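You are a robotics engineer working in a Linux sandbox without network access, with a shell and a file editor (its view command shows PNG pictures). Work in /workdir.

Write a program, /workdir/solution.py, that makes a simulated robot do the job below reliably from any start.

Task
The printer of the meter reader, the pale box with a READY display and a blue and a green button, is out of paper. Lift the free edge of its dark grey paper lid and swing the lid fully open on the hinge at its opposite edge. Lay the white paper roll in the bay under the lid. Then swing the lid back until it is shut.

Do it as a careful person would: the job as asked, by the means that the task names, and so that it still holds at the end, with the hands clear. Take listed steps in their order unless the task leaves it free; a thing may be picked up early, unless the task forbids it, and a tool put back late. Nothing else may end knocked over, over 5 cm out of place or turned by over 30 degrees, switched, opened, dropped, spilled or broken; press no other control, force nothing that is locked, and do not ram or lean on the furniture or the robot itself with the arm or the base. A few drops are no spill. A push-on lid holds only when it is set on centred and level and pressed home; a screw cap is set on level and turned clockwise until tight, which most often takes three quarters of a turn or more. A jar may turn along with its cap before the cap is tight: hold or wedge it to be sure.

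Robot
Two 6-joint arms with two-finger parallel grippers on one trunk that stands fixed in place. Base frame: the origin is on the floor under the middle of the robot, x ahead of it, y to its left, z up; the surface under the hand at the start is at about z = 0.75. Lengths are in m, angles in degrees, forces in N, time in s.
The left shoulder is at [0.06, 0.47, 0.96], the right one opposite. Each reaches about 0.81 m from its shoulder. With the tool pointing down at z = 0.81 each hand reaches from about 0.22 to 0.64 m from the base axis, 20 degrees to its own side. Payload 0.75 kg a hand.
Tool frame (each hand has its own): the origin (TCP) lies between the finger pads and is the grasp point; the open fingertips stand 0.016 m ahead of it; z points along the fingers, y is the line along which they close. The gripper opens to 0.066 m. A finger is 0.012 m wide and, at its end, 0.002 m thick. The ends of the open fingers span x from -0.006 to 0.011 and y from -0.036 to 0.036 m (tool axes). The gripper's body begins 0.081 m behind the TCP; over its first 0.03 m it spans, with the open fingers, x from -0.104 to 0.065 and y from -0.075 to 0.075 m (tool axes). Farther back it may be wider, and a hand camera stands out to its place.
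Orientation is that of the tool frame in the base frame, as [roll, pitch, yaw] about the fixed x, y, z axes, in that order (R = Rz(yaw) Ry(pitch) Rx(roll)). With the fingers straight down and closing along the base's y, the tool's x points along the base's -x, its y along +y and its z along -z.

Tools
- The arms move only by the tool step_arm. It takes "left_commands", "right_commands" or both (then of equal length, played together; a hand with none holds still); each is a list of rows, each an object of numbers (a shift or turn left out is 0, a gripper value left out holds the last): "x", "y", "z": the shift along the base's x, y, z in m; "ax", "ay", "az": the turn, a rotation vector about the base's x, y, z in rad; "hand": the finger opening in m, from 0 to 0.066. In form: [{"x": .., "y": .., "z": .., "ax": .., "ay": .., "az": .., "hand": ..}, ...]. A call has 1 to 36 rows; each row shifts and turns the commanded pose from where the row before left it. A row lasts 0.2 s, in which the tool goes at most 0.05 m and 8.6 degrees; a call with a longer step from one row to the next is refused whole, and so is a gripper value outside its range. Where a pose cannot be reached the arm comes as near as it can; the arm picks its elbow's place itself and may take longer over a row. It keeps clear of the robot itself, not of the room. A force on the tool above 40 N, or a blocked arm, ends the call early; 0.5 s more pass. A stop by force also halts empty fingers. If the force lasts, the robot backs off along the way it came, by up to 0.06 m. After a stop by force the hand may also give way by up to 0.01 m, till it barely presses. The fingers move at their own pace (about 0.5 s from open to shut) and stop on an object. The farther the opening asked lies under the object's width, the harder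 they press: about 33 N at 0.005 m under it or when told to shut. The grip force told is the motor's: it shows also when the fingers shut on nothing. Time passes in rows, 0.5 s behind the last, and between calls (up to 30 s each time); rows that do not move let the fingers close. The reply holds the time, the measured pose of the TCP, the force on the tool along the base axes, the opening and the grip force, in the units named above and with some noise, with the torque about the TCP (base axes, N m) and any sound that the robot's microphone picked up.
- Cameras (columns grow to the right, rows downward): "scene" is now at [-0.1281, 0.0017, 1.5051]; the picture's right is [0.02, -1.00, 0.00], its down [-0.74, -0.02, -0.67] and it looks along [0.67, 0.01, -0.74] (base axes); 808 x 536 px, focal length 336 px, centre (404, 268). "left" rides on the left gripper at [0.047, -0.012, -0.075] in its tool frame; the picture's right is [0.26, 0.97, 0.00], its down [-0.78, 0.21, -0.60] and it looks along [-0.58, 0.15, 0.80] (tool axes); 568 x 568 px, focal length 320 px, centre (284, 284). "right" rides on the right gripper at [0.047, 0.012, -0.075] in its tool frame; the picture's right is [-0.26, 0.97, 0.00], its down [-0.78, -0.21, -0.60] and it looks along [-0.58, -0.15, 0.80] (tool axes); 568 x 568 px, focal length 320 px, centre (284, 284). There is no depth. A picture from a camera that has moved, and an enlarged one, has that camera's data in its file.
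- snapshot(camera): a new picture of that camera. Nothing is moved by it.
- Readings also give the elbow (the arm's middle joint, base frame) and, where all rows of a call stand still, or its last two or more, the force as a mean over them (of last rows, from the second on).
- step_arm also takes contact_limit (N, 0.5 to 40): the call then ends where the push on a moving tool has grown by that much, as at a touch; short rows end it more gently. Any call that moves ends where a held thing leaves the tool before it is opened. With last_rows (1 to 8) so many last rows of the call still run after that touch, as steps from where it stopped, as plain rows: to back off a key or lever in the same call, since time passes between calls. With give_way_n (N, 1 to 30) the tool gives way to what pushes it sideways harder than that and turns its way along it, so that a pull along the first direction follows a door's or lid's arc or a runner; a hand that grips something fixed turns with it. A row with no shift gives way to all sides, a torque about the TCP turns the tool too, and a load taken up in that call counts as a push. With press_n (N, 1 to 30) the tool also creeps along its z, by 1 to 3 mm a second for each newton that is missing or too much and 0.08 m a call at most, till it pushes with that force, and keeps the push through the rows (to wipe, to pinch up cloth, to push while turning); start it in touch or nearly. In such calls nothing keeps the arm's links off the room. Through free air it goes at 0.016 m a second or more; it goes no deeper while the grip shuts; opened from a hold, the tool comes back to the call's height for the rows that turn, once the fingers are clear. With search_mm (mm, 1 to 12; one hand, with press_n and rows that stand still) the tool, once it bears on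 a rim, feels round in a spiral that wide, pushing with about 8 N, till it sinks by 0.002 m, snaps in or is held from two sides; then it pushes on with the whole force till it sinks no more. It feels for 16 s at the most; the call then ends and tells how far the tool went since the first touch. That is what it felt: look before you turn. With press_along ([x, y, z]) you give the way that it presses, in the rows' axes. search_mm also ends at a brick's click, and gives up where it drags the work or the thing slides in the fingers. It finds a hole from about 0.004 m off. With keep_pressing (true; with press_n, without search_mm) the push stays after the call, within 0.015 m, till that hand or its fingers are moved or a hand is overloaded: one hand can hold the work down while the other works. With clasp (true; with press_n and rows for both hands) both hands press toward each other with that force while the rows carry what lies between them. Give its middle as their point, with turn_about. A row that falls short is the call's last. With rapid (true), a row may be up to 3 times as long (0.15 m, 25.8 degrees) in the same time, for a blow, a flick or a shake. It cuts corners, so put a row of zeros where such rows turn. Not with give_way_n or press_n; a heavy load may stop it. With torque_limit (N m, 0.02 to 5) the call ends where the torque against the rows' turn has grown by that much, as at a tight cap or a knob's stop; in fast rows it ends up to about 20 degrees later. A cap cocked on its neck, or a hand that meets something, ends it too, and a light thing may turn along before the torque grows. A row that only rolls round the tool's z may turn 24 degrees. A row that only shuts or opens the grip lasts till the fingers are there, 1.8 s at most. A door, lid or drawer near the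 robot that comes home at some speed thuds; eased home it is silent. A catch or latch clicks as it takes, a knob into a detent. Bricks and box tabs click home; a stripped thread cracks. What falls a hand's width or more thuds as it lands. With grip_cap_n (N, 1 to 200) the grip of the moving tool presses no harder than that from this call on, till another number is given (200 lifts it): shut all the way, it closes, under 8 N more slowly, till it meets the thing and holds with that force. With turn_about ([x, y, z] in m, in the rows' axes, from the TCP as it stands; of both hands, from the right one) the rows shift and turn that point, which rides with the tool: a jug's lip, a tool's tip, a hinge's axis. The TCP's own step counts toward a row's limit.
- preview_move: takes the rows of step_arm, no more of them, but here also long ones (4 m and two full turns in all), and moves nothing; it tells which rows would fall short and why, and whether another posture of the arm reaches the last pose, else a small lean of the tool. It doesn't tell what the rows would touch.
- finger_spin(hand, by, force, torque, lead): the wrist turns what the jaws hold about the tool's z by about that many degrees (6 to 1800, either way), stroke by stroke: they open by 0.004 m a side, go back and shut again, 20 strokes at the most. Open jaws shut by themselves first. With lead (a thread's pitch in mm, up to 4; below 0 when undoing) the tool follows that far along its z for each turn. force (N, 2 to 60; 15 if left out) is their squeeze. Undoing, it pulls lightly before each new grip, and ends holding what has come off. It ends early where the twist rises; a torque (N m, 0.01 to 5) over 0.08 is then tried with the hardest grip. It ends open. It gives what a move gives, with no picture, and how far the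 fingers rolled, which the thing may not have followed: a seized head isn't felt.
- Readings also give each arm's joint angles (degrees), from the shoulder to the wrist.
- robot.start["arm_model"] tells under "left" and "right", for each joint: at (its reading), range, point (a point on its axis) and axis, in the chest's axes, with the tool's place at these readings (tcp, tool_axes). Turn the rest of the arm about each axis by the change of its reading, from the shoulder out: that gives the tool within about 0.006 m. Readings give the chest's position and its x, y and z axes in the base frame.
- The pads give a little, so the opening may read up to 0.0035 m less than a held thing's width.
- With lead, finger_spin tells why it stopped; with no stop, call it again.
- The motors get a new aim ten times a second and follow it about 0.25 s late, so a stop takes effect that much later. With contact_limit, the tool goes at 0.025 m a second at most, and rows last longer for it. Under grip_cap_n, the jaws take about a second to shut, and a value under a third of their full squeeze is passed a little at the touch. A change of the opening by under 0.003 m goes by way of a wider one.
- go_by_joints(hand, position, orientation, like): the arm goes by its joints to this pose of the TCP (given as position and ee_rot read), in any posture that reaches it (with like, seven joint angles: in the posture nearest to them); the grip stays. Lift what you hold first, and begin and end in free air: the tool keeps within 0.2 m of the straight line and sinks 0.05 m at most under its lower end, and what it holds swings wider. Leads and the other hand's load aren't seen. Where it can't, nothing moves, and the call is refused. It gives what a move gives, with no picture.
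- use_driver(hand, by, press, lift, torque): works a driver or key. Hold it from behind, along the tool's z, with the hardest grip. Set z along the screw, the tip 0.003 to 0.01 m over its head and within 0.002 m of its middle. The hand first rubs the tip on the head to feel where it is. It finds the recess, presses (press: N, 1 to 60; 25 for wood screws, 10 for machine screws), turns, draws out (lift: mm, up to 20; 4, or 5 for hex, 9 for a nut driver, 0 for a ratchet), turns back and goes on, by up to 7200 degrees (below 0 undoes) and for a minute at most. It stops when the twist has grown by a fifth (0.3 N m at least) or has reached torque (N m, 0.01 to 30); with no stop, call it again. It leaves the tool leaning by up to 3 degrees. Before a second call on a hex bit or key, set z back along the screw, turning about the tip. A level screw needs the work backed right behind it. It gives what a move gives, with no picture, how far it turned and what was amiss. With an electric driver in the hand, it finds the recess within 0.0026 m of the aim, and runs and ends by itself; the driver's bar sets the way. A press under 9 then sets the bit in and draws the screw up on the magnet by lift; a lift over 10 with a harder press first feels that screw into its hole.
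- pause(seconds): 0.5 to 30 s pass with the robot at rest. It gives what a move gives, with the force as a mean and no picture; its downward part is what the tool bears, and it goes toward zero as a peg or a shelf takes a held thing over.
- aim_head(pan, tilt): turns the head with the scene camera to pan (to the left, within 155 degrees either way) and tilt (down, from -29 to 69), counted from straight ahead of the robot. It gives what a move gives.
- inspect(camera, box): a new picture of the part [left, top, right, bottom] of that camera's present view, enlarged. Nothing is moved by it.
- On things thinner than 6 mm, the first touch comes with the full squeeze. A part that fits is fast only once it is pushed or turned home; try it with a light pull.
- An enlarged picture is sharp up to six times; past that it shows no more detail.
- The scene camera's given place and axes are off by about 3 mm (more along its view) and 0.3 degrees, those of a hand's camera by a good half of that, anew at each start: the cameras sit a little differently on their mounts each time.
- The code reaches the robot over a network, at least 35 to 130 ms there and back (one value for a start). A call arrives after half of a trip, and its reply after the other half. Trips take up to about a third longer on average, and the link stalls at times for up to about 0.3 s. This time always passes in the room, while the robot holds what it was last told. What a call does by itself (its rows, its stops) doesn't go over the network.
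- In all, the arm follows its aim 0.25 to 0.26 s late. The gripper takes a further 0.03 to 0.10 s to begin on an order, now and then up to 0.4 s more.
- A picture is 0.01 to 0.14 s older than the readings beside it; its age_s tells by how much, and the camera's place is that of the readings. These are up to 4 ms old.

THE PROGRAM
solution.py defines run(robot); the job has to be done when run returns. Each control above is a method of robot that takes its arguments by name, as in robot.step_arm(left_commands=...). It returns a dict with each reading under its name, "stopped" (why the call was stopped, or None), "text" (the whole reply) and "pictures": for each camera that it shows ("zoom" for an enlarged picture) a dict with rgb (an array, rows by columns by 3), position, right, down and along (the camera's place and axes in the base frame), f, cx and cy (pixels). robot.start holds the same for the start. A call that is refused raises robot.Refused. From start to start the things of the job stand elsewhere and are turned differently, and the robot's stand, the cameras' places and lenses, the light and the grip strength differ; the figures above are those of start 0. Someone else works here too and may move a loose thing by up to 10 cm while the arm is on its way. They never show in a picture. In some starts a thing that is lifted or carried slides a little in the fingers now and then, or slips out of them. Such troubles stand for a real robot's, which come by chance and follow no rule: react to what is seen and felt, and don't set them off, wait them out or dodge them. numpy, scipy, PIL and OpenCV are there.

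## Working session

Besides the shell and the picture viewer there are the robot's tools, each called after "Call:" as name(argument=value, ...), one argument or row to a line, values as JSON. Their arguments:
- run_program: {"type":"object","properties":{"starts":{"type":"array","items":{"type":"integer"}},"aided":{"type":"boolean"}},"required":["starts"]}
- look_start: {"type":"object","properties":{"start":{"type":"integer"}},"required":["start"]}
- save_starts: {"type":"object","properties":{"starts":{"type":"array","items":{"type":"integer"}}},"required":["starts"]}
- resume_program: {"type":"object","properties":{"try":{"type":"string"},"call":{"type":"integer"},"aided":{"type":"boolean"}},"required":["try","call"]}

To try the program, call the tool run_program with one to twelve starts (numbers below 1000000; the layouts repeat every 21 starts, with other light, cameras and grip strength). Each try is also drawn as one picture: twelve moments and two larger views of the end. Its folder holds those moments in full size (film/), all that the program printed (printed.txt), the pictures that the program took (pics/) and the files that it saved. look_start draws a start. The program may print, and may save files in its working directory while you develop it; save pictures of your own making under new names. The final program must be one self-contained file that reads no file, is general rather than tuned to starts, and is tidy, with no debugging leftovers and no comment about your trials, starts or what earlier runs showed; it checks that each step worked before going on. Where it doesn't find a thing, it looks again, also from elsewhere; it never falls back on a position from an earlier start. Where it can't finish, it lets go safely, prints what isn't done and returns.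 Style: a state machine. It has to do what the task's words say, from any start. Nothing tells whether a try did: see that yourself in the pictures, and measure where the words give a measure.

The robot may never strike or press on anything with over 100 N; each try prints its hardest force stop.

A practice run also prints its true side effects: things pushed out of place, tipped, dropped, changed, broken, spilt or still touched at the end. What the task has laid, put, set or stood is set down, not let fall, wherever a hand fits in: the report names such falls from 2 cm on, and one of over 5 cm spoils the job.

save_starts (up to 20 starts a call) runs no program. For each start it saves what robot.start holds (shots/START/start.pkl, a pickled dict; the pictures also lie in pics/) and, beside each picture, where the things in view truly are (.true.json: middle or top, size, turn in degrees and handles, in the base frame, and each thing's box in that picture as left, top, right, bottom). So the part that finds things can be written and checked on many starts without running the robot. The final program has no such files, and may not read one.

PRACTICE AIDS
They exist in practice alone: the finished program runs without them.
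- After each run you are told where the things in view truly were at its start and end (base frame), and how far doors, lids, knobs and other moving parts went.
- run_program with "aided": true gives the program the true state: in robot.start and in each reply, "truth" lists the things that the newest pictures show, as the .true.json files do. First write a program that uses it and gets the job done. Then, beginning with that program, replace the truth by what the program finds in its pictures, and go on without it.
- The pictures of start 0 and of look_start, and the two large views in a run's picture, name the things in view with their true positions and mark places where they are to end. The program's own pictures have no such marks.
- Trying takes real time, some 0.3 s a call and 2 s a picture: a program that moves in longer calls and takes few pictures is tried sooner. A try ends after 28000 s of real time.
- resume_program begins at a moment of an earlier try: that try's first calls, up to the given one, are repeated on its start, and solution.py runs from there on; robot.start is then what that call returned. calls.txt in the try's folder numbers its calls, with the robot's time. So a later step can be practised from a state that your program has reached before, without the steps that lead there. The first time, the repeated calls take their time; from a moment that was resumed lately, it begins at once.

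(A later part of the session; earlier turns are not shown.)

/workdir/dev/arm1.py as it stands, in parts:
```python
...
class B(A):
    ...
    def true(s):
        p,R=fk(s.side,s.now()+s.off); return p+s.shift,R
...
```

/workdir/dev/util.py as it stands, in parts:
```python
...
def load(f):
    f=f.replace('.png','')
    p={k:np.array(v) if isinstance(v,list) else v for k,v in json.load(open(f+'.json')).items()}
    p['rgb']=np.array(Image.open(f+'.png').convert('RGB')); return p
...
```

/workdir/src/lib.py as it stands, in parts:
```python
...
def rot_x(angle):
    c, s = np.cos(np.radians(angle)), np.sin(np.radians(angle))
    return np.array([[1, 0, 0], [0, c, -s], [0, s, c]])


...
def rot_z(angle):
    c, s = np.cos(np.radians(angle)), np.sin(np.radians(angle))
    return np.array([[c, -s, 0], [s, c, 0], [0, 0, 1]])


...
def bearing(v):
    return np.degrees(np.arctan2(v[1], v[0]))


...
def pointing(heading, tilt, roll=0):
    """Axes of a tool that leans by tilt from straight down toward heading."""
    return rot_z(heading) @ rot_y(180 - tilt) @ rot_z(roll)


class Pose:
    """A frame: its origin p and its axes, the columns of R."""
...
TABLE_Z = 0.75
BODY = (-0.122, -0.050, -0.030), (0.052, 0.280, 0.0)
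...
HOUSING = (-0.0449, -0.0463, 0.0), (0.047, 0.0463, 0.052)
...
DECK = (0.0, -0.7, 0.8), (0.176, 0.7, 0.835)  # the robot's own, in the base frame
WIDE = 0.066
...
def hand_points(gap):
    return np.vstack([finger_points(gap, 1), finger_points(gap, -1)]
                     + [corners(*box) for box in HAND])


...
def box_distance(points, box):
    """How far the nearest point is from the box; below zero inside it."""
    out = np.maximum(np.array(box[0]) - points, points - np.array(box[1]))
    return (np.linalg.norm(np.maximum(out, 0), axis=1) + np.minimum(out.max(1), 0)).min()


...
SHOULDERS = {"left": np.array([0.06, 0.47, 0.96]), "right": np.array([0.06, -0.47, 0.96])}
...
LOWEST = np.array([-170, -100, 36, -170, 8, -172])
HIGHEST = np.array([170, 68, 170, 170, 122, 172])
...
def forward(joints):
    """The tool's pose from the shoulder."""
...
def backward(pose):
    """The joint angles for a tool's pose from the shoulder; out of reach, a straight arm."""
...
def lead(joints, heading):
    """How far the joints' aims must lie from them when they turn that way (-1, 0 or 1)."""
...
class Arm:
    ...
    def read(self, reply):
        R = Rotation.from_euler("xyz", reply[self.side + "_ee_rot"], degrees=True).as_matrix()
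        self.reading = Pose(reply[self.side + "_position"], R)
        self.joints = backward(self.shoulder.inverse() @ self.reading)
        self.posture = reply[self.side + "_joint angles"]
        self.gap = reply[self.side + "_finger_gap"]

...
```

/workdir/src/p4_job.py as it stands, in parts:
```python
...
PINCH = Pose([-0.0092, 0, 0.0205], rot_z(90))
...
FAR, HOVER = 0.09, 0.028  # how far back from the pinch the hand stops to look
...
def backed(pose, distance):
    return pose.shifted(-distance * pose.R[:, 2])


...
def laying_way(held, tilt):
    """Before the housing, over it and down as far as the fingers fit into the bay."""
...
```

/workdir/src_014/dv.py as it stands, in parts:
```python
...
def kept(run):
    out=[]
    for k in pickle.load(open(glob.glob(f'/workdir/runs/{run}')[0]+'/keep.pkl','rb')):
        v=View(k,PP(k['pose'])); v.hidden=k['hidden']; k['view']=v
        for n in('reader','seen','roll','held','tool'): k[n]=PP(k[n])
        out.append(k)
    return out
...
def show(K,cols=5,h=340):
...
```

Call:
run_program(
  starts=[13,3,4,5,6,7,9,10],
  aided=true,
)

```text
start 13: the program ran to its end; ended at 126 s after 58 calls; force stops 0; side effects: none; picture: runs/015_start13/film.png
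truly, at the start (base frame, m): paper lid middle [0.392, 0.484, 0.836], turned to -0.0 degrees (shut 0.0, open 105.0); printer paper roll middle [0.219, 0.18, 0.771], turned 130.0 degrees; paper roll bay top [0.394, 0.486, 0.781], turned -45.0 degrees; read button middle [0.24, 0.508, 0.788], slid to -0.0 (shut 0.0, open 0.004); print button middle [0.275, 0.473, 0.788], slid to -0.0 (shut 0.0, open 0.004); meter reader middle [0.288, 0.542, 0.791], turned -45.0 degrees; tester clamp lever middle [0.078, 0.7, 0.846], turned to 0.0 degrees (shut 0.0, open 90.0); worn fibre washer middle [0.315, 0.73, 0.755], turned -45.0 degrees; scrap dish middle [0.332, 0.735, 0.763], turned -45.0 degrees; bench scale middle [0.484, 0.35, 0.759], turned -45.0 degrees; tester clamp ram middle [0.01, 0.768, 0.807], slid to 0.0 (shut 0.0, open 0.017); test record pad middle [0.527, 0.604, 0.754], turned -45.0 degrees; hand pump lever middle [0.136, 0.875, 0.982], turned to -0.0 degrees (shut 0.0, open 35.0); meter reader cord middle [0.473, 0.736, 0.772]; ink pad middle [0.587, 0.495, 0.756], turned -45.0 degrees
truly, at the end (base frame, m): paper lid middle [0.392, 0.484, 0.836], turned to -0.0 degrees (shut 0.0, open 105.0); printer paper roll middle [0.396, 0.488, 0.802], turned -45.0 degrees; paper roll bay top [0.394, 0.486, 0.781], turned -45.0 degrees; print button middle [0.275, 0.473, 0.788], slid to -0.0 (shut 0.0, open 0.004); read button middle [0.24, 0.508, 0.788], slid to -0.0 (shut 0.0, open 0.004); meter reader middle [0.288, 0.542, 0.791], turned -45.0 degrees; bench scale middle [0.484, 0.35, 0.759], turned -45.0 degrees; tester clamp lever middle [0.078, 0.7, 0.846], turned to 0.0 degrees (shut 0.0, open 90.0); bench scale tare button middle [0.462, 0.25, 0.769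], slid to -0.0 (shut 0.0, open 0.002); worn fibre washer middle [0.345, 0.723, 0.755], turned -45.0 degrees; worn fibre washer middle [0.315, 0.73, 0.755], turned -45.0 degrees; test record pad middle [0.527, 0.604, 0.754], turned -45.0 degrees; scrap dish middle [0.332, 0.735, 0.763], turned -45.0 degrees; ink pad middle [0.587, 0.495, 0.756], turned -45.0 degrees; worn fibre washer middle [0.337, 0.753, 0.755], turned -45.0 degrees
truly, parts that move: paper lid turns from 0 (shut) to 105 (open) degrees: -0 at the start, -0 to 105 on the way, -0 at the end; read button slides from 0 (shut) to 4 (open) mm: -0 at the start, -0 to -0 on the way, -0 at the end; print button slides from 0 (shut) to 4 (open) mm: -0 at the start, -0 to -0 on the way, -0 at the end; tester clamp lever turns from 0 (shut) to 90 (open) degrees: 0 at the start, 0 to 0 on the way, 0 at the end; tester clamp ram slides from 0 (shut) to 17 (open) mm: 0 at the start, 0 to 0 on the way, 0 at the end; hand pump lever turns from 0 (shut) to 35 (open) degrees: -0 at the start, -0 to -0 on the way, -0 at the end; bench scale tare button slides from 0 (shut) to 2 (open) mm: -0 at the start, -0 to -0 on the way, -0 at the end; spray bottle trigger turns from 0 (shut) to 20 (open) degrees: -0 at the start, -0 to -0 on the way, -0 at the end
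None {'park': 1, 'find_reader': 1, 'calibrate': 1, 'open_lid': 1, 'find_roll': 1, 'approach_roll': 1, 'pick_roll': 1, 'lay_roll': 1, 'check_bay': 1, 'shut_lid': 1, 'finish': 1}

start 3: the program ran to its end; ended at 138 s after 68 calls; force stops 0; side effects: none; picture: runs/015_start3/film.png
truly, at the start (base frame, m): paper lid middle [0.62, 0.065, 0.835], turned to -0.0 degrees (shut 0.0, open 105.0); printer paper roll middle [0.274, -0.048, 0.771], turned 141.0 degrees; bench scale tare button middle [0.504, -0.15, 0.769], slid to -0.0 (shut 0.0, open 0.002); read button middle [0.529, 0.19, 0.788], slid to -0.0 (shut 0.0, open 0.004); print button middle [0.529, 0.14, 0.788], slid to -0.0 (shut 0.0, open 0.004); ultrasonic water meter middle [0.538, -0.307, 0.803], turned -90.0 degrees; bench scale middle [0.59, -0.095, 0.759], turned -90.0 degrees; meter reader middle [0.588, 0.18, 0.791], turned -90.0 degrees; tester clamp lever middle [0.55, 0.44, 0.846], turned to 0.0 degrees (shut 0.0, open 90.0)
truly, at the end (base frame, m): paper lid middle [0.62, 0.065, 0.835], turned to -0.0 degrees (shut 0.0, open 105.0); printer paper roll middle [0.625, 0.066, 0.801], turned -90.0 degrees; tester clamp lever middle [0.55, 0.44, 0.846], turned to 0.0 degrees (shut 0.0, open 90.0); spare meter lid middle [0.603, -0.495, 0.865], turned to -0.0 degrees (shut 0.0, open 265.0); tester clamp ram middle [0.55, 0.536, 0.807], slid to 0.0 (shut 0.0, open 0.017); ultrasonic water meter middle [0.538, -0.307, 0.803], turned -90.0 degrees; dial water meter middle [0.599, -0.495, 0.808], turned -90.0 degrees; large check weight middle [0.53, -0.65, 0.788], turned -90.0 degrees; hand pump lever middle [0.715, 0.523, 0.982], turned to -0.0 degrees (shut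 0.0, open 35.0)
truly, parts that move: paper lid turns from 0 (shut) to 105 (open) degrees: -0 at the start, -0 to 105 on the way, -0 at the end; bench scale tare button slides from 0 (shut) to 2 (open) mm: -0 at the start, -0 to -0 on the way, -0 at the end; read button slides from 0 (shut) to 4 (open) mm: -0 at the start, -0 to -0 on the way, -0 at the end; print button slides from 0 (shut) to 4 (open) mm: -0 at the start, -0 to -0 on the way, -0 at the end; tester clamp lever turns from 0 (shut) to 90 (open) degrees: 0 at the start, 0 to 0 on the way, 0 at the end; tester clamp ram slides from 0 (shut) to 17 (open) mm: 0 at the start, 0 to 0 on the way, 0 at the end; tester rubber blanking pad slides from 0 (shut) to 3 (open) mm: 0 at the start, 0 to 0 on the way, 0 at the end; hand pump lever turns from 0 (shut) to 35 (open) degrees: -0 at the start, -0 to -0 on the way, -0 at the end
None {'park': 1, 'find_reader': 1, 'calibrate': 1, 'open_lid': 1, 'find_roll': 1, 'approach_roll': 1, 'pick_roll': 1, 'lay_roll': 1, 'check_bay': 1, 'shut_lid': 1, 'finish': 1}

start 4: the program ran to its end; ended at 134 s after 65 calls; force stops 0; side effects: none; picture: runs/015_start4/film.png
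truly, at the start (base frame, m): paper lid middle [0.62, 0.065, 0.835], turned to -0.0 degrees (shut 0.0, open 105.0); printer paper roll middle [0.325, 0.08, 0.771], turned -162.0 degrees; read button middle [0.529, 0.19, 0.788], slid to -0.0 (shut 0.0, open 0.004); print button middle [0.529, 0.14, 0.788], slid to -0.0 (shut 0.0, open 0.004); bench scale tare button middle [0.504, -0.15, 0.769], slid to -0.0 (shut 0.0, open 0.002); tester clamp lever middle [0.55, 0.44, 0.846], turned to 0.0 degrees (shut 0.0, open 90.0); meter reader middle [0.588, 0.18, 0.791], turned -90.0 degrees
truly, at the end (base frame, m): paper lid middle [0.621, 0.064, 0.835], turned to -0.0 degrees (shut 0.0, open 105.0); printer paper roll middle [0.625, 0.063, 0.801], turned 90.0 degrees; paper roll bay top [0.623, 0.064, 0.78], turned -90.0 degrees; tester clamp lever middle [0.55, 0.44, 0.846], turned to 0.0 degrees (shut 0.0, open 90.0); spare meter lid middle [0.603, -0.495, 0.865], turned to -0.0 degrees (shut 0.0, open 265.0); tester clamp ram middle [0.55, 0.536, 0.807], slid to 0.0 (shut 0.0, open 0.017); ultrasonic water meter middle [0.538, -0.307, 0.803], turned -90.0 degrees; dial water meter middle [0.599, -0.495, 0.808], turned -90.0 degrees; large check weight middle [0.53, -0.65, 0.788], turned -90.0 degrees; hand pump lever middle [0.715, 0.523, 0.982], turned to -0.0 degrees (shut 0.0, open 35.0)
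truly, parts that move: paper lid turns from 0 (shut) to 105 (open) degrees: -0 at the start, -0 to 105 on the way, -0 at the end; read button slides from 0 (shut) to 4 (open) mm: -0 at the start, -0 to -0 on the way, -0 at the end; print button slides from 0 (shut) to 4 (open) mm: -0 at the start, -0 to -0 on the way, -0 at the end; bench scale tare button slides from 0 (shut) to 2 (open) mm: -0 at the start, -0 to -0 on the way, -0 at the end; tester clamp lever turns from 0 (shut) to 90 (open) degrees: 0 at the start, 0 to 0 on the way, 0 at the end; tester clamp ram slides from 0 (shut) to 17 (open) mm: 0 at the start, 0 to 0 on the way, 0 at the end; hand pump lever turns from 0 (shut) to 35 (open) degrees: -0 at the start, -0 to -0 on the way, -0 at the end; spare meter lid turns from 0 (shut) to 265 (open) degrees: -0 at the start, -0 to -0 on the way, -0 at the end
None {'park': 1, 'find_reader': 1, 'calibrate': 1, 'open_lid': 1, 'find_roll': 1, 'approach_roll': 1, 'pick_roll': 1, 'lay_roll': 1, 'check_bay': 1, 'shut_lid': 1, 'finish': 1}

start 5: the program ran to its end; ended at 141 s after 68 calls; force stops 0; side effects: none; picture: runs/015_start5/film.png
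truly, at the start (base frame, m): paper lid middle [0.62, 0.065, 0.835], turned to -0.0 degrees (shut 0.0, open 105.0); printer paper roll middle [0.27, 0.005, 0.771], turned 169.0 degrees; read button middle [0.529, 0.19, 0.788], slid to -0.0 (shut 0.0, open 0.004); print button middle [0.529, 0.14, 0.788], slid to -0.0 (shut 0.0, open 0.004); bench scale tare button middle [0.504, -0.15, 0.769], slid to -0.0 (shut 0.0, open 0.002); meter reader middle [0.588, 0.18, 0.791], turned -90.0 degrees; tester clamp lever middle [0.55, 0.439, 0.846], turned to 0.0 degrees (shut 0.0, open 90.0); ultrasonic water meter middle [0.538, -0.307, 0.803], turned -90.0 degrees
truly, at the end (base frame, m): paper lid middle [0.62, 0.065, 0.835], turned to -0.0 degrees (shut 0.0, open 105.0); printer paper roll middle [0.626, 0.066, 0.801], turned -90.0 degrees; paper roll bay top [0.623, 0.065, 0.78], turned -90.0 degrees; tester clamp lever middle [0.55, 0.439, 0.846], turned to 0.0 degrees (shut 0.0, open 90.0); spare meter lid middle [0.603, -0.495, 0.865], turned to -0.0 degrees (shut 0.0, open 265.0); tester clamp ram middle [0.55, 0.536, 0.807], slid to 0.0 (shut 0.0, open 0.017); ultrasonic water meter middle [0.538, -0.307, 0.803], turned -90.0 degrees; dial water meter middle [0.599, -0.495, 0.808], turned -90.0 degrees; large check weight middle [0.53, -0.65, 0.788], turned -90.0 degrees; hand pump lever middle [0.715, 0.523, 0.982], turned to -0.0 degrees (shut 0.0, open 35.0)
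truly, parts that move: paper lid turns from 0 (shut) to 105 (open) degrees: -0 at the start, -0 to 105 on the way, -0 at the end; read button slides from 0 (shut) to 4 (open) mm: -0 at the start, -0 to -0 on the way, -0 at the end; print button slides from 0 (shut) to 4 (open) mm: -0 at the start, -0 to -0 on the way, -0 at the end; bench scale tare button slides from 0 (shut) to 2 (open) mm: -0 at the start, -0 to -0 on the way, -0 at the end; tester clamp lever turns from 0 (shut) to 90 (open) degrees: 0 at the start, 0 to 0 on the way, 0 at the end; tester clamp ram slides from 0 (shut) to 17 (open) mm: 0 at the start, 0 to 0 on the way, 0 at the end; hand pump lever turns from 0 (shut) to 35 (open) degrees: -0 at the start, -0 to -0 on the way, -0 at the end; spare meter lid turns from 0 (shut) to 265 (open) degrees: -0 at the start, -0 to -0 on the way, -0 at the end
None {'park': 1, 'find_reader': 1, 'calibrate': 1, 'open_lid': 1, 'find_roll': 1, 'approach_roll': 1, 'pick_roll': 1, 'lay_roll': 1, 'check_bay': 1, 'shut_lid': 1, 'finish': 1}

start 6: the program ran to its end; ended at 138 s after 63 calls; force stops 0; side effects: none; picture: runs/015_start6/film.png
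truly, at the start (base frame, m): paper lid middle [0.62, 0.115, 0.835], turned to -0.0 degrees (shut 0.0, open 105.0); printer paper roll middle [0.257, -0.002, 0.771], turned -86.0 degrees; paper roll bay top [0.623, 0.115, 0.78], turned -90.0 degrees; print button middle [0.529, 0.19, 0.788], slid to -0.0 (shut 0.0, open 0.004); read button middle [0.529, 0.24, 0.788], slid to -0.0 (shut 0.0, open 0.004); bench scale tare button middle [0.504, -0.1, 0.769], slid to -0.0 (shut 0.0, open 0.002); ultrasonic water meter middle [0.538, -0.257, 0.803], turned -90.0 degrees; meter reader middle [0.588, 0.23, 0.791], turned -90.0 degrees; bench scale middle [0.59, -0.045, 0.759], turned -90.0 degrees
truly, at the end (base frame, m): paper lid middle [0.62, 0.115, 0.835], turned to -0.0 degrees (shut 0.0, open 105.0); printer paper roll middle [0.628, 0.116, 0.801], turned 90.0 degrees; tester clamp lever middle [0.55, 0.49, 0.846], turned to 0.0 degrees (shut 0.0, open 90.0); spare meter lid middle [0.603, -0.445, 0.865], turned to -0.0 degrees (shut 0.0, open 265.0); tester clamp ram middle [0.55, 0.586, 0.807], slid to 0.0 (shut 0.0, open 0.017); large check weight middle [0.53, -0.6, 0.788], turned -90.0 degrees; dial water meter middle [0.599, -0.445, 0.808], turned -90.0 degrees; ultrasonic water meter middle [0.538, -0.257, 0.803], turned -90.0 degrees; hand pump lever middle [0.715, 0.573, 0.982], turned to -0.0 degrees (shut 0.0, open 35.0); small check weight middle [0.53, -0.675, 0.782], turned -90.0 degrees; read button middle [0.529, 0.24, 0.788], slid to -0.0 (shut 0.0, open 0.004)
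truly, parts that move: paper lid turns from 0 (shut) to 105 (open) degrees: -0 at the start, -0 to 105 on the way, -0 at the end; print button slides from 0 (shut) to 4 (open) mm: -0 at the start, -0 to -0 on the way, -0 at the end; read button slides from 0 (shut) to 4 (open) mm: -0 at the start, -0 to -0 on the way, -0 at the end; bench scale tare button slides from 0 (shut) to 2 (open) mm: -0 at the start, -0 to -0 on the way, -0 at the end; tester clamp lever turns from 0 (shut) to 90 (open) degrees: 0 at the start, 0 to 0 on the way, 0 at the end; tester clamp ram slides from 0 (shut) to 17 (open) mm: 0 at the start, 0 to 0 on the way, 0 at the end; hand pump lever turns from 0 (shut) to 35 (open) degrees: -0 at the start, -0 to -0 on the way, -0 at the end; spare meter lid turns from 0 (shut) to 265 (open) degrees: -0 at the start, -0 to -0 on the way, -0 at the end
None {'park': 1, 'find_reader': 1, 'calibrate': 1, 'open_lid': 1, 'find_roll': 1, 'approach_roll': 1, 'pick_roll': 1, 'lay_roll': 1, 'check_bay': 1, 'shut_lid': 1, 'finish': 1}

start 7: the program ran to its end; ended at 141 s after 71 calls; force stops 0; side effects: none; picture: runs/015_start7/film.png
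truly, at the start (base frame, m): paper lid middle [0.62, 0.065, 0.835], turned to -0.0 degrees (shut 0.0, open 105.0); printer paper roll middle [0.263, 0.11, 0.771], turned 151.0 degrees; read button middle [0.529, 0.19, 0.788], slid to -0.0 (shut 0.0, open 0.004); print button middle [0.529, 0.14, 0.788], slid to -0.0 (shut 0.0, open 0.004); tester clamp lever middle [0.55, 0.439, 0.846], turned to 0.0 degrees (shut 0.0, open 90.0); meter reader middle [0.588, 0.18, 0.791], turned -90.0 degrees; bench scale tare button middle [0.504, -0.15, 0.769], slid to -0.0 (shut 0.0, open 0.002); tester clamp ram middle [0.55, 0.536, 0.807], slid to 0.0 (shut 0.0, open 0.017); hand pump lever middle [0.715, 0.523, 0.982], turned to -0.0 degrees (shut 0.0, open 35.0); bench scale middle [0.59, -0.095, 0.759], turned -90.0 degrees
truly, at the end (base frame, m): paper lid middle [0.62, 0.065, 0.835], turned to -0.0 degrees (shut 0.0, open 105.0); printer paper roll middle [0.626, 0.065, 0.801], turned -90.0 degrees; paper roll bay top [0.623, 0.065, 0.78], turned -90.0 degrees; tester clamp lever middle [0.55, 0.439, 0.846], turned to 0.0 degrees (shut 0.0, open 90.0); spare meter lid middle [0.603, -0.495, 0.865], turned to -0.0 degrees (shut 0.0, open 265.0); tester clamp ram middle [0.55, 0.536, 0.807], slid to 0.0 (shut 0.0, open 0.017); ultrasonic water meter middle [0.538, -0.307, 0.803], turned -90.0 degrees; dial water meter middle [0.599, -0.495, 0.808], turned -90.0 degrees; large check weight middle [0.53, -0.65, 0.788], turned -90.0 degrees; hand pump lever middle [0.715, 0.523, 0.982], turned to -0.0 degrees (shut 0.0, open 35.0)
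truly, parts that move: paper lid turns from 0 (shut) to 105 (open) degrees: -0 at the start, -0 to 105 on the way, -0 at the end; read button slides from 0 (shut) to 4 (open) mm: -0 at the start, -0 to -0 on the way, -0 at the end; print button slides from 0 (shut) to 4 (open) mm: -0 at the start, -0 to -0 on the way, -0 at the end; tester clamp lever turns from 0 (shut) to 90 (open) degrees: 0 at the start, 0 to 0 on the way, 0 at the end; bench scale tare button slides from 0 (shut) to 2 (open) mm: -0 at the start, -0 to -0 on the way, -0 at the end; tester clamp ram slides from 0 (shut) to 17 (open) mm: 0 at the start, 0 to 0 on the way, 0 at the end; hand pump lever turns from 0 (shut) to 35 (open) degrees: -0 at the start, -0 to -0 on the way, -0 at the end; spare meter lid turns from 0 (shut) to 265 (open) degrees: -0 at the start, -0 to -0 on the way, -0 at the end
None {'park': 1, 'find_reader': 1, 'calibrate': 1, 'open_lid': 1, 'find_roll': 1, 'approach_roll': 1, 'pick_roll': 1, 'lay_roll': 1, 'check_bay': 1, 'shut_lid': 1, 'finish': 1}

start 9: the program ran to its end; ended at 138 s after 67 calls; force stops 0; side effects: none; picture: runs/015_start9/film.png
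truly, at the start (base frame, m): paper lid middle [0.62, 0.065, 0.835], turned to -0.0 degrees (shut 0.0, open 105.0); printer paper roll middle [0.358, 0.041, 0.771], turned -130.0 degrees; bench scale tare button middle [0.504, -0.15, 0.769], slid to -0.0 (shut 0.0, open 0.002); print button middle [0.529, 0.14, 0.788], slid to -0.0 (shut 0.0, open 0.004); read button middle [0.529, 0.19, 0.788], slid to -0.0 (shut 0.0, open 0.004); ultrasonic water meter middle [0.538, -0.307, 0.803], turned -90.0 degrees; bench scale middle [0.59, -0.095, 0.759], turned -90.0 degrees; meter reader middle [0.588, 0.18, 0.791], turned -90.0 degrees; tester clamp lever middle [0.55, 0.44, 0.846], turned to 0.0 degrees (shut 0.0, open 90.0); ultrasonic water meter middle [0.66, -0.307, 0.803], turned -90.0 degrees
truly, at the end (base frame, m): paper lid middle [0.621, 0.065, 0.835], turned to -0.0 degrees (shut 0.0, open 105.0); printer paper roll middle [0.626, 0.063, 0.801], turned 90.0 degrees; paper roll bay top [0.623, 0.065, 0.78], turned -90.0 degrees; tester clamp lever middle [0.55, 0.44, 0.846], turned to 0.0 degrees (shut 0.0, open 90.0); spare meter lid middle [0.603, -0.495, 0.865], turned to -0.0 degrees (shut 0.0, open 265.0); tester clamp ram middle [0.55, 0.536, 0.807], slid to 0.0 (shut 0.0, open 0.017); ultrasonic water meter middle [0.538, -0.307, 0.803], turned -90.0 degrees; dial water meter middle [0.599, -0.495, 0.808], turned -90.0 degrees; large check weight middle [0.53, -0.65, 0.788], turned -90.0 degrees; hand pump lever middle [0.715, 0.523, 0.982], turned to -0.0 degrees (shut 0.0, open 35.0)
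truly, parts that move: paper lid turns from 0 (shut) to 105 (open) degrees: -0 at the start, -0 to 105 on the way, -0 at the end; bench scale tare button slides from 0 (shut) to 2 (open) mm: -0 at the start, -0 to -0 on the way, -0 at the end; print button slides from 0 (shut) to 4 (open) mm: -0 at the start, -0 to -0 on the way, -0 at the end; read button slides from 0 (shut) to 4 (open) mm: -0 at the start, -0 to -0 on the way, -0 at the end; tester clamp lever turns from 0 (shut) to 90 (open) degrees: 0 at the start, 0 to 0 on the way, 0 at the end; tester clamp ram slides from 0 (shut) to 17 (open) mm: 0 at the start, 0 to 0 on the way, 0 at the end; hand pump lever turns from 0 (shut) to 35 (open) degrees: -0 at the start, -0 to -0 on the way, -0 at the end; spare meter lid turns from 0 (shut) to 265 (open) degrees: -0 at the start, -0 to -0 on the way, -0 at the end
None {'park': 1, 'find_reader': 1, 'calibrate': 1, 'open_lid': 1, 'find_roll': 1, 'approach_roll': 1, 'pick_roll': 1, 'lay_roll': 1, 'check_bay': 1, 'shut_lid': 1, 'finish': 1}

start 10: the program ran to its end; ended at 149 s after 72 calls; force stops 0; side effects: none; picture: runs/015_start10/film.png
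truly, at the start (base frame, m): paper lid middle [0.62, 0.065, 0.835], turned to -0.0 degrees (shut 0.0, open 105.0); printer paper roll middle [0.347, 0.011, 0.771], turned -69.0 degrees; bench scale tare button middle [0.504, -0.15, 0.769], slid to -0.0 (shut 0.0, open 0.002); read button middle [0.529, 0.19, 0.788], slid to -0.0 (shut 0.0, open 0.004); print button middle [0.529, 0.14, 0.788], slid to -0.0 (shut 0.0, open 0.004); ultrasonic water meter middle [0.538, -0.307, 0.803], turned -90.0 degrees; tester clamp lever middle [0.55, 0.44, 0.846], turned to 0.0 degrees (shut 0.0, open 90.0); bench scale middle [0.59, -0.095, 0.759], turned -90.0 degrees; meter reader middle [0.588, 0.18, 0.791], turned -90.0 degrees
truly, at the end (base frame, m): paper lid middle [0.62, 0.065, 0.835], turned to -0.0 degrees (shut 0.0, open 105.0); printer paper roll middle [0.626, 0.065, 0.801], turned 89.0 degrees; paper roll bay top [0.623, 0.065, 0.78], turned -90.0 degrees; tester clamp lever middle [0.55, 0.44, 0.846], turned to 0.0 degrees (shut 0.0, open 90.0); spare meter lid middle [0.603, -0.495, 0.865], turned to -0.0 degrees (shut 0.0, open 265.0); tester clamp ram middle [0.55, 0.536, 0.807], slid to 0.0 (shut 0.0, open 0.017); ultrasonic water meter middle [0.538, -0.307, 0.803], turned -90.0 degrees; dial water meter middle [0.599, -0.495, 0.808], turned -90.0 degrees; large check weight middle [0.53, -0.65, 0.788], turned -90.0 degrees; hand pump lever middle [0.715, 0.523, 0.982], turned to -0.0 degrees (shut 0.0, open 35.0)
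truly, parts that move: paper lid turns from 0 (shut) to 105 (open) degrees: -0 at the start, -0 to 105 on the way, -0 at the end; bench scale tare button slides from 0 (shut) to 2 (open) mm: -0 at the start, -0 to -0 on the way, -0 at the end; read button slides from 0 (shut) to 4 (open) mm: -0 at the start, -0 to -0 on the way, -0 at the end; print button slides from 0 (shut) to 4 (open) mm: -0 at the start, -0 to -0 on the way, -0 at the end; tester clamp lever turns from 0 (shut) to 90 (open) degrees: 0 at the start, 0 to 0 on the way, 0 at the end; tester clamp ram slides from 0 (shut) to 17 (open) mm: 0 at the start, 0 to 0 on the way, 0 at the end; hand pump lever turns from 0 (shut) to 35 (open) degrees: -0 at the start, -0 to -0 on the way, -0 at the end; spare meter lid turns from 0 (shut) to 265 (open) degrees: -0 at the start, -0 to -0 on the way, -0 at the end
None {'park': 1, 'find_reader': 1, 'calibrate': 1, 'open_lid': 1, 'find_roll': 2, 'approach_roll': 3, 'pick_roll': 2, 'lay_roll': 1, 'check_bay': 1, 'shut_lid': 1, 'finish': 1}
```

```bash
cd /workdir && for s in 13 3 4 5 6 7 9 10; do echo "== $s"; grep -h -e '^hook' -e '^top' -e '^tab' -e '^lay ' -e '^mid' -e '^in bay' -e '^down' -e '^roll' -e heard -e INTERR runs/015_start$s/log.txt | sed 's/.*heard/heard/' | cut -c1-62 | tr -s ' ' | tr '\n' ';'; echo; done; grep -h go_by runs/015_start3/log.txt; sed -n '/STATE find_roll/,/STATE lay_roll/p' runs/015_start10/log.txt | grep -v -e '^   #' -e miss -e lift | cut -c1-120
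```

```text
== 13
hook [-53.18 0.43 38.59];top [-79.46 -0.55 -3.25];tab 108.8 0.874;roll [ 6.98 12.57 -2.94] 0.493;roll [ 0.24 -0.22 -0.25] -0.027;mid [ 2.24 -1.67 48.04];lay [ 2.88 -0.25 26.41] [ 2. -0.51 26.55] [ -1.03 10.25 129;in bay [ 2.16 -0.59 20.26];down [-26.31 13.6 61.22];tab -0.4 0.746;
== 3
hook [-52.99 0.26 37.76];top [-80.51 0.4 -2.26];tab 106.0 0.986;roll [-3.05 -8.1 6.92] 0.176;roll [1.71 2.29 2.36] 0.004;roll [-0.06 -0.22 0.02] 0.078;mid [ 1.63 0.44 53.66];lay [ 2.26 0.36 34.92] [ 2. -0.56 35.17] [-44.84 61.12 45;in bay [ 0.96 0.78 20.01];heard: thud'];down [-25.77 13.53 62.74];tab 0.0 0.794;
== 4
hook [-53.15 0.78 37.44];top [-79.49 -0.24 -1.2 ];tab 105.8 0.958;roll [ 8.88 3.87 -2. ] -0.186;roll [-0.26 0.34 0.29] -0.039;mid [ 1.81 0.08 56.95];lay [ 2.93 -1.05 39.01] [ 2. -0.66 37.38] [-43.62 61.22 45;in bay [ 2.12 -1.24 20.11];heard: thud'];down [-25.83 14.71 62.88];tab 0.0 0.737;
== 5
hook [-53.23 0.37 38.69];top [-80.88 -0.44 -1.96];tab 104.8 0.997;roll [-7.33 0.11 5.16] 0.222;roll [0.72 0.46 0.23] 0.047;mid [ 3.13 -0.32 59.59];lay [ 2.61 -0.16 37.93] [ 2. -0.2 36.54] [-44.21 60.85 44;in bay [ 1.6 0.67 19.4 ];heard: thud'];down [-27.51 13.91 62.4 ];tab -0.2 0.776;
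== 6
hook [-53.85 0.44 36.25];top [-80.66 0.36 -2.61];tab 102.6 0.981;roll [ 2.46 -2.98 -5.53] 0.098;roll [0.63 0.74 1.41] 0.087;mid [ 2.78 1.96 49.31];lay [ 1.09 0.05 30.76] [ 2. -0.34 31. ] [-38.72 56.41 48;in bay [ 2.49 1.07 21.9 ];heard: thud'];down [-25.02 13.74 63.6 ];tab 0.0 0.742;
== 7
hook [-52.83 0.52 38.97];top [-80.83 -0.38 -1.1 ];tab 105.8 0.867;roll [-4.59 0.84 -3.67] -0.523;roll [ 1.98 -0.38 2.26] -0.227;roll [-0.4 0.58 -0.56] -0.021;mid [ 3.12 2.64 54.18];lay [ 2.56 0.29 33.45] [ 2. -0.31 34.46] [-45.32 60.33 45;in bay [ 1.53 0.14 20.31];heard: thud'];down [-25.73 13.38 62.39];tab -0.2 0.807;
== 9
hook [-53.17 -1.69 39.89];top [-79.1 -0.23 -2.01];tab 102.8 0.796;roll [ 3.18 -1.57 -0.57] -0.355;roll [0.31 0.48 0.42] 0.423;mid [ 0.73 -0.58 53.45];lay [ 2.76 -0.54 35.68] [ 2. -0.41 34.42] [-43.94 60.54 44;in bay [ 1.28 -0.2 22.37];heard: thud'];down [-25.06 14.21 63.24];tab -0.6 0.709;
== 10
hook [-53.39 2.08 37. ];top [-80.01 -1.65 -2.67];tab 105.2 0.992;roll [-9.51 0.62 1.05] 0.338;roll [-8.14 -0.23 1.86] -0.247;roll [-0.05 0.91 0.19] 0.209;mid [ 1.94 1.29 54.41];lay [ 0.82 1.37 31.97] [ 2. -0.46 32.94] [-44.79 59.71 46;in bay [ 2.02 0.74 20.87];heard: thud'];down [-26.41 14.36 62.37];tab 0.0 0.769;
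   #1 go_by_joints time_s: 1.8 | left_position: [0.3049, 0.4682, 1.0911] | left_ee_rot: [-179.8, -0.5, -179.9] | left_wrist_force: [12.3, -1.3, 6.6] | left_moment: [-0.1, 0.17, 0.05] | left
   #2 go_by_joints time_s: 3.5 | left_position: [0.304, 0.469, 1.0909] | left_ee_rot: [-179.8, -0.5, -179.9] | left_wrist_force: [11.5, -0.6, 6.3] | left_moment: [-0.09, 0.14, 0.05] | left_
STATE find_roll
cand 0.929 [0.35 0.01 0.77]
fits [(76, 1.0)]
STATE approach_roll
cand 0.87 [0.34 0.01 0.77]
fits [(71, 0.93)]
roll [-9.51  0.62  1.05] 0.338
STATE pick_roll
   TRUE printer paper roll [0.371, 0.112, 0.771] -137.0 83
cand 0.318 [0.36 0.11 0.77]
cand 0.3 [0.38 0.15 0.77]
STATE approach_roll
cand 0.331 [0.36 0.11 0.77]
cand 0.302 [ 0.48 -0.04  0.77]
STATE find_roll
cand 0.917 [0.37 0.11 0.77]
fits [(82, 0.93)]
STATE approach_roll
cand 0.809 [0.36 0.11 0.77]
fits [(69, 0.91), (69, 0.91), (69, 0.91), (69, 0.91), (69, 0.91), (69, 0.91)]
roll [-8.14 -0.23  1.86] -0.247
STATE pick_roll
cand 0.819 [0.36 0.11 0.77]
fits [(71, 0.93)]
roll [-0.05  0.91  0.19] 0.209
fits [(61, 0.87), (61, 0.87), (61, 0.87), (61, 0.87), (61, 0.87), (61, 0.87), (61, 0.87), (61, 0.87)]
between (array([-10.28,   0.39,  21.06]), array([ 0.01,  1.  , -0.  ])) 0.066
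   TRUE printer paper roll [0.37, 0.113, 0.798] -137.0 83
fits [(44, 0.8), (44, 0.8), (38, 0.68), (36, 0.65), (44, 0.8), (42, 0.79)]
between (array([-10.55,   0.59,  20.69]), array([ 0.,  1., -0.])) 0.057
STATE lay_roll
```

```bash
cd /workdir && cat > src/s4.py <<'EOF'
exec(open('/workdir/src/dv.py').read())
R=[]
for f in sorted(glob.glob('/workdir/runs/%s_start*/rec.pkl'%sys.argv[1])):
    R+= [(f.split('/')[-2],)+x for x in pickle.load(open(f,'rb')) if x[0]=='left' and not x[6]]
A=np.array([r[2] for r in R]);Q=np.array([r[3] for r in R]);H=np.array([r[4] for r in R]);S=np.array([r[5] for r in R]);G=np.array([r[6] for r in R])
res=A-Q-np.array([lead(q,h) for q,h in zip(Q,H)])
miss=np.array([np.linalg.norm(forward(q).p-forward(g).p) for q,g in zip(Q,G)])*1e3
d=np.abs(G-S).max(1)
for lo,hi in((0,1.5),(1.5,10),(10,30),(30,400)):
    m=(d>lo)&(d<=hi); print(lo,hi,m.sum(),'miss',np.percentile(miss[m],[50,90,100]),'joint miss sd',(G-Q)[m].std(0),'model res sd',res[m].std(0),'mean*h',(res*H)[m].mean(0),'mean',res[m].mean(0))
for j in range(6):
    m=(H[1:,j]==H[:-1,j])&(d[1:]<30); n=(H[1:,j]==-H[:-1,j])&(d[1:]<30)
    print(j,'same',np.polyfit(res[:-1,j][m],res[1:,j][m],1)[0].round(2),'opp',np.polyfit(res[:-1,j][n],res[1:,j][n],1)[0].round(2))
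EOF
python3 src/s4.py 015
```

```text
0 1.5 39 miss [1.78 3.7  5.48] joint miss sd [0.06 0.16 0.39 0.24 0.24 0.26] model res sd [0.06 0.14 0.4  0.23 0.26 0.25] mean*h [ 0.02 -0.01  0.04 -0.06 -0.01 -0.03] mean [-0.   -0.04 -0.1   0.01  0.08 -0.01]
1.5 10 60 miss [1.85 3.98 6.18] joint miss sd [0.09 0.28 0.53 0.27 0.31 0.32] model res sd [0.09 0.28 0.54 0.29 0.32 0.35] mean*h [-0.01  0.01 -0.08 -0.05 -0.04 -0.08] mean [-0.01 -0.1   0.04  0.03  0.02 -0.02]
10 30 51 miss [1.68 3.06 4.61] joint miss sd [0.12 0.2  0.34 0.42 0.23 0.48] model res sd [0.13 0.19 0.35 0.42 0.23 0.48] mean*h [-0.03 -0.02  0.04 -0.04  0.01 -0.03] mean [-0.05 -0.08 -0.    0.08  0.04 -0.04]
30 400 109 miss [1.82 3.23 5.54] joint miss sd [0.19 0.22 0.38 0.44 0.31 0.5 ] model res sd [0.19 0.22 0.38 0.44 0.31 0.5 ] mean*h [-0.03 -0.09 -0.07 -0.12 -0.06 -0.06] mean [-0.02 -0.11  0.09  0.04 -0.   -0.03]
0 same 0.44 opp 0.14
1 same 0.42 opp 0.2
2 same 0.45 opp 0.29
3 same 0.01 opp 0.0
4 same 0.34 opp 0.22
5 same 0.02 opp 0.16
```

```bash
cd /workdir && grep -h -A3 '^top' runs/015_start{6,9,13,4}/log.txt | grep -e TRUE -e top; grep -h -B5 '^top' runs/015_start{6,9}/log.txt | grep TRUE; for s in 13 3 4 5 6 7 9 10; do grep -h '^between' runs/015_start$s/log.txt | sed 's/between (array(//; s/), array.*//' | tr '\n' ' '; echo; done; cat > src/t9.py <<'EOF'
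exec(open('/workdir/src/dv.py').read())
import json
rng=np.random.default_rng(0)
P=[]
for s in range(21):
    t=json.load(open(glob.glob(f'/workdir/shots/{s}/pics/*scene.true.json')[0])); t=t if isinstance(t,list) else t.get('things',t)
    P+=[x['centre'] for x in t if x['name'].startswith('printer paper')]
def room(side,pose):
    q=backward(Pose(-SHOULDERS[side])@pose); return np.minimum(q-LOWEST,HIGHEST-q).min()
def best(side,roll,flips,off,tilts,leans):
    b=-99
    for flip,tilt,lean in product(flips,tilts,leans):
        R=rot_z(flip)@rot_x(lean)@pointing(0,tilt,180); p=roll@Pose(-R@off,R)
        r=min(room(side,backed(p,d)) for d in(0,HOVER,FAR))
        if r>b:
            pts=p(hand_points(WIDE)); fr=min(box_distance(pts,DECK),pts[:,2].min()-TABLE_Z,box_distance(Pose([-.623,-.065,-.78])(pts),BODY))
            if fr>0.004: b=r
        if b>6: break
    return b
out=[]
for i in range(400):
    p=np.array(P[i%21]); a=rng.uniform(0,6.3); p=p+rng.uniform(.05,.1)*np.array([np.cos(a),np.sin(a),0])
    if p[0]<0.215 or p[0]>0.46: continue
    roll=Pose(p,rot_z(rng.uniform(0,180)))
    a=best('left',roll,(90,-90),PINCH.p,range(-40,41,10),(0,-6,6,-12,12))
    b=c=9
    if a<0:
        b=best('left',roll,(0,180),np.array([0.002,0,0.010]),range(-50,51,10),(0,-15,15))
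        c=best('right',roll,(0,180),np.array([0.002,0,0.010]),range(-50,51,10),(0,-15,15))
        print(p[:2],round(bearing(roll.R[:,0])),np.round([a,b,c]))
    out.append((a,b,c))
out=np.array(out); print(len(out),(out<0).mean(0))
EOF
python3 src/t9.py
```

```text
top [-80.66   0.36  -2.61]
top [-79.1   -0.23  -2.01]
top [-79.46  -0.55  -3.25]
top [-79.49  -0.24  -1.2 ]
   TRUE paper lid [0.683, 0.065, 0.883] 105.0 
   TRUE paper lid [0.684, 0.115, 0.883] 105.0 
   TRUE paper lid [0.684, 0.065, 0.883] 105.0 
[-8.29, -0.02, 19.82] [-8.41,  0.64, 20.01] [-8.47,  0.51, 19.69] 
[-9.38,  1.08, 20.23] [-9.83,  0.58, 20.15] [-9.96,  0.56, 20.19] 
[-9.31, -0.65, 19.19] [-9.53,  0.71, 18.42] [-9.57,  0.66, 18.46] 
[-7.59, -0.37, 19.61] [-8.02,  0.26, 19.09] [-8.05,  0.2 , 19.06] 
[-10.42,   1.1 ,  19.42] [-11.98,   0.07,  20.77] [-10.48,   0.34,  18.82] 
[-8.54, -2.97, 19.13] [-8.74,  0.31, 18.09] [-6.67,  0.31, 23.5 ] 
[-8.74, -0.74, 19.35] between None 0.057 [-9.7 ,  0.41, 20.41] 
[-10.28,   0.39,  21.06] [-10.55,   0.59,  20.69] [-10.52,   0.46,  20.6 ] 
[ 0.27 -0.14] 116 [-9.  7. 32.]
[ 0.22 -0.08] 20 [-25.   8.  14.]
[0.22 0.03] 6 [-99.  11.  21.]
303 [0.01 0.   0.  ]
```

```bash
cd /workdir && cat > /tmp/v.py <<'EOF'
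exec(open('/workdir/src/dv.py').read())
K=[k for r in('015_start7','015_start9') for k in kept(r) if k['name'] in('held',)]
K+=[k for r in('015_start6','015_start9','015_start13') for k in kept(r) if k['name']=='lid'][::2]
show(K,3,420)
EOF
python3 /tmp/v.py; sed -n '/STATE lay_roll/,/STATE check/p' runs/015_start7/log.txt | grep -v -e fits | cut -c1-110
```

```text
STATE lay_roll
   lift 3
   TRUE printer paper roll [0.473, 0.095, 0.839] -86.0 65
   #43 l 36 t 79.3 F [-7.0, 12.7, 4.8] gap 0.057  
   TRUE printer paper roll [0.473, 0.093, 0.824] -90.0 66
   #44 l 2 t 80.2 F [-6.7, 12.4, 6.5] gap 0.057  
      miss [-0.22 -1.83 -0.65] a [-60, 38, 99, 90, 48, 54] j [-0.2, 0.4, -0.4, -0.1, 0.4, 0.1]
sight 131 1.0 3.188 [ 0.82  0.12 -0.16]
   TRUE printer paper roll [0.546, 0.063, 0.866] -90.0 54
   #46 l 15 t 84.0 F [-12.3, 16.5, 1.1] gap 0.057  
      miss [ 0.8  -0.95 -1.15] a [-52, 43, 71, 55, 46, 98] j [-0.0, 0.4, -0.5, -0.1, 0.2, -0.1]
   TRUE printer paper roll [0.631, 0.065, 0.866] -90.0 54
   #47 l 11 t 86.8 F [-21.5, 21.5, 0.3] gap 0.057  
      miss [ 0.09  0.6  -1.47] a [-45, 56, 44, 45, 50, 117] j [0.1, 0.1, -0.1, -0.3, 0.1, 0.3]
between (array([-6.67,  0.31, 23.5 ]), array([ 0.,  1., -0.])) 0.057
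   TRUE printer paper roll [0.628, 0.062, 0.872] -90.0 52
   #49 l 2 t 87.9 F [-2.8, 3.3, -7.6] gap 0.057  
      miss [ 2.42 -2.14  2.25] a [-45, 57, 42, 42, 52, 120] j [0.1, 0.7, -1.7, -0.5, 0.4, 0.8]
   TRUE printer paper roll [0.627, 0.063, 0.869] -90.0 52
   #50 l 2 t 88.9 F [25.6, -26.3, -3.8] gap 0.057  
      miss [ 1.22 -1.04 -0.35] a [-45, 56, 43, 42, 52, 120] j [0.1, 0.5, -0.9, -0.5, 0.2, 0.5]
   TRUE printer paper roll [0.626, 0.068, 0.835] -90.0 52
   #51 l 7 t 90.8 F [3.2, -2.9, 4.3] gap 0.057  
      miss [ 1.04  2.76 -2.3 ] a [-45, 58, 46, 45, 48, 115] j [0.2, -0.0, 0.5, 0.5, -0.3, -0.4]
mid [ 3.12  2.64 54.18]
   TRUE printer paper roll [0.626, 0.065, 0.814] -90.0 52
   #52 l 11 t 93.9 F [-19.8, 21.3, 5.3] gap 0.057  
      miss [ 0.74  0.55 -0.92] a [-45, 60, 46, 45, 47, 114] j [0.1, 0.4, -0.8, -0.5, 0.5, 0.6]
lay [ 2.56  0.29 33.45] [ 2.   -0.31 34.46] [-45.32  60.33  45.56  45.35  47.23 113.84]
   TRUE printer paper roll [0.626, 0.065, 0.801] -90.0 50
   #53 l 1 t 94.8 F [-1.9, 1.7, 5.7] gap 0.06  
   #54 l 7 t 96.8 F [0.0, 0.1, -9.0] gap 0.061  
      miss [-0.28 -0.74  4.05] a [-45, 55, 44, 42, 52, 119] j [-0.0, -0.5, 0.3, -0.1, -0.2, 0.1]
STATE check_bay
```

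View /workdir/pics/a.png

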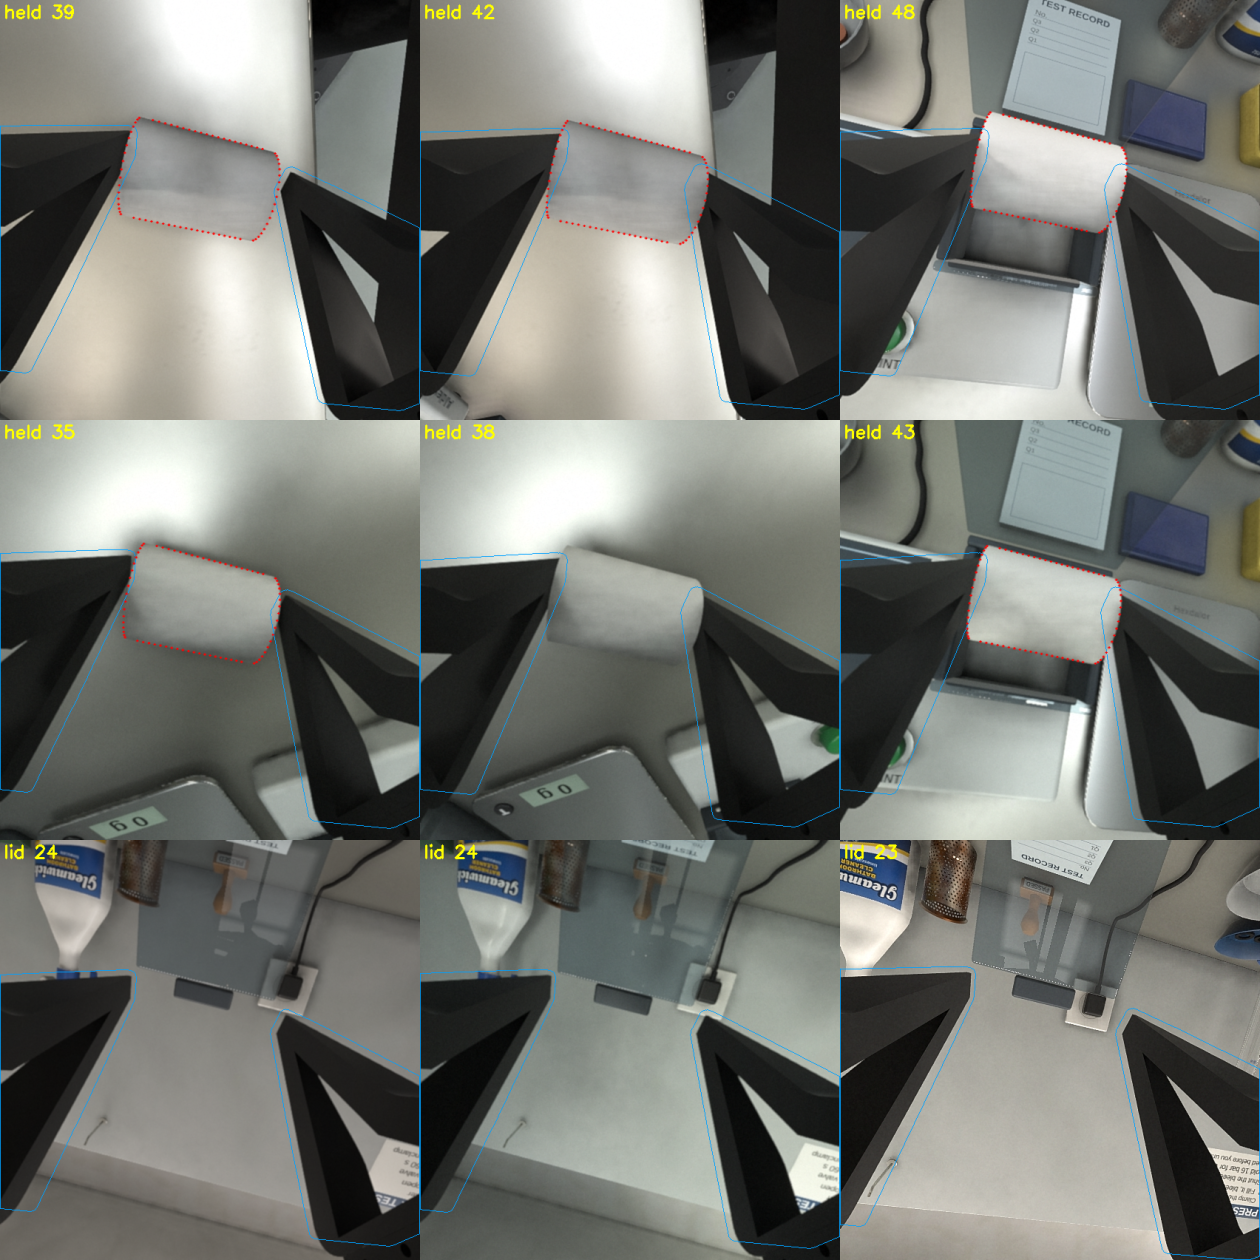

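```bash
cd /workdir && cat > /tmp/v.py <<'EOF'
exec(open('/workdir/src/dv.py').read())
import re
r=Pose([0.623,0.065,0.78])
for held in (PINCH,Pose([-0.008,0,0.018],rot_z(90)),Pose([-0.012,0,0.022],rot_z(90))):
  for t in range(32,58,3):
    w=laying_way(held,t); print(t,[round(backward(Pose(-SHOULDERS['left'])@r@p)[2]) for p in w],round(((w[-1]@held).p[2]-.021)*1e3,1), 'front %.0f'%(1e3*box_distance(w[-1](hand_points(.061)[96:]),HOUSING)),end=' | ')
  print()
for d in sorted(glob.glob('/workdir/runs/01[45]_start*')):
    st='';out={}
    for l in open(d+'/log.txt'):
        if l.startswith('STATE'): st=l.split()[1]
        m=re.match(r'   #\d+ . \d+ t \S+ F (\[.*?\])',l)
        if m: out[st]=max(out.get(st,0),round(np.linalg.norm(eval(m.group(1)))))
    print(d[-11:],{k[:5]:v for k,v in out.items() if v>25})
EOF
python3 /tmp/v.py
```

```text
32 [57, 11, 11, 11] 8.7 front 65 | 35 [61, 11, 16, 21] 9.7 front 64 | 38 [64, 24, 30, 32] 10.7 front 64 | 41 [67, 34, 37, 38] 11.8 front 63 | 44 [69, 40, 42, 43] 12.9 front 63 | 47 [72, 45, 47, 47] 14.1 front 63 | 50 [74, 49, 50, 51] 15.4 front 63 | 53 [76, 52, 53, 53] 16.6 front 63 | 56 [78, 55, 56, 56] 18.0 front 63 | 
32 [57, 11, 11, 11] 11.4 front 65 | 35 [61, 11, 15, 21] 12.4 front 64 | 38 [64, 24, 30, 31] 13.4 front 63 | 41 [67, 34, 37, 38] 14.5 front 63 | 44 [69, 40, 42, 43] 15.6 front 62 | 47 [72, 45, 46, 47] 16.7 front 62 | 50 [74, 49, 50, 50] 17.9 front 62 | 53 [76, 52, 53, 53] 19.1 front 62 | 56 [78, 55, 55, 55] 20.4 front 61 | 
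32 [56, 11, 11, 11] 5.9 front 64 | 35 [60, 11, 11, 19] 6.8 front 64 | 38 [63, 22, 29, 31] 7.8 front 63 | 41 [66, 33, 36, 38] 8.8 front 63 | 44 [69, 39, 42, 43] 9.9 front 62 | 47 [71, 44, 46, 47] 11.1 front 62 | 50 [74, 48, 50, 50] 12.3 front 62 | 53 [76, 52, 53, 53] 13.5 front 62 | 56 [78, 55, 56, 56] 14.8 front 62 | 
/014_start1 {'lay_r': 27}
014_start13 {'open_': 33, 'lay_r': 34}
014_start17 {'lay_r': 35}
014_start19 {'pick_': 26, 'lay_r': 34}
/014_start2 {'open_': 31, 'pick_': 30, 'lay_r': 35}
/014_start8 {'open_': 31, 'lay_r': 35}
015_start10 {'open_': 32, 'lay_r': 34}
015_start13 {'shut_': 26}
/015_start3 {'open_': 33, 'pick_': 28, 'lay_r': 31}
/015_start4 {'calib': 27, 'open_': 37, 'lay_r': 34, 'shut_': 28}
/015_start5 {'calib': 27, 'open_': 35, 'lay_r': 35, 'shut_': 28}
/015_start6 {'open_': 26, 'lay_r': 27}
/015_start7 {'open_': 32, 'lay_r': 37}
/015_start9 {'open_': 32, 'lay_r': 36, 'shut_': 26}
```

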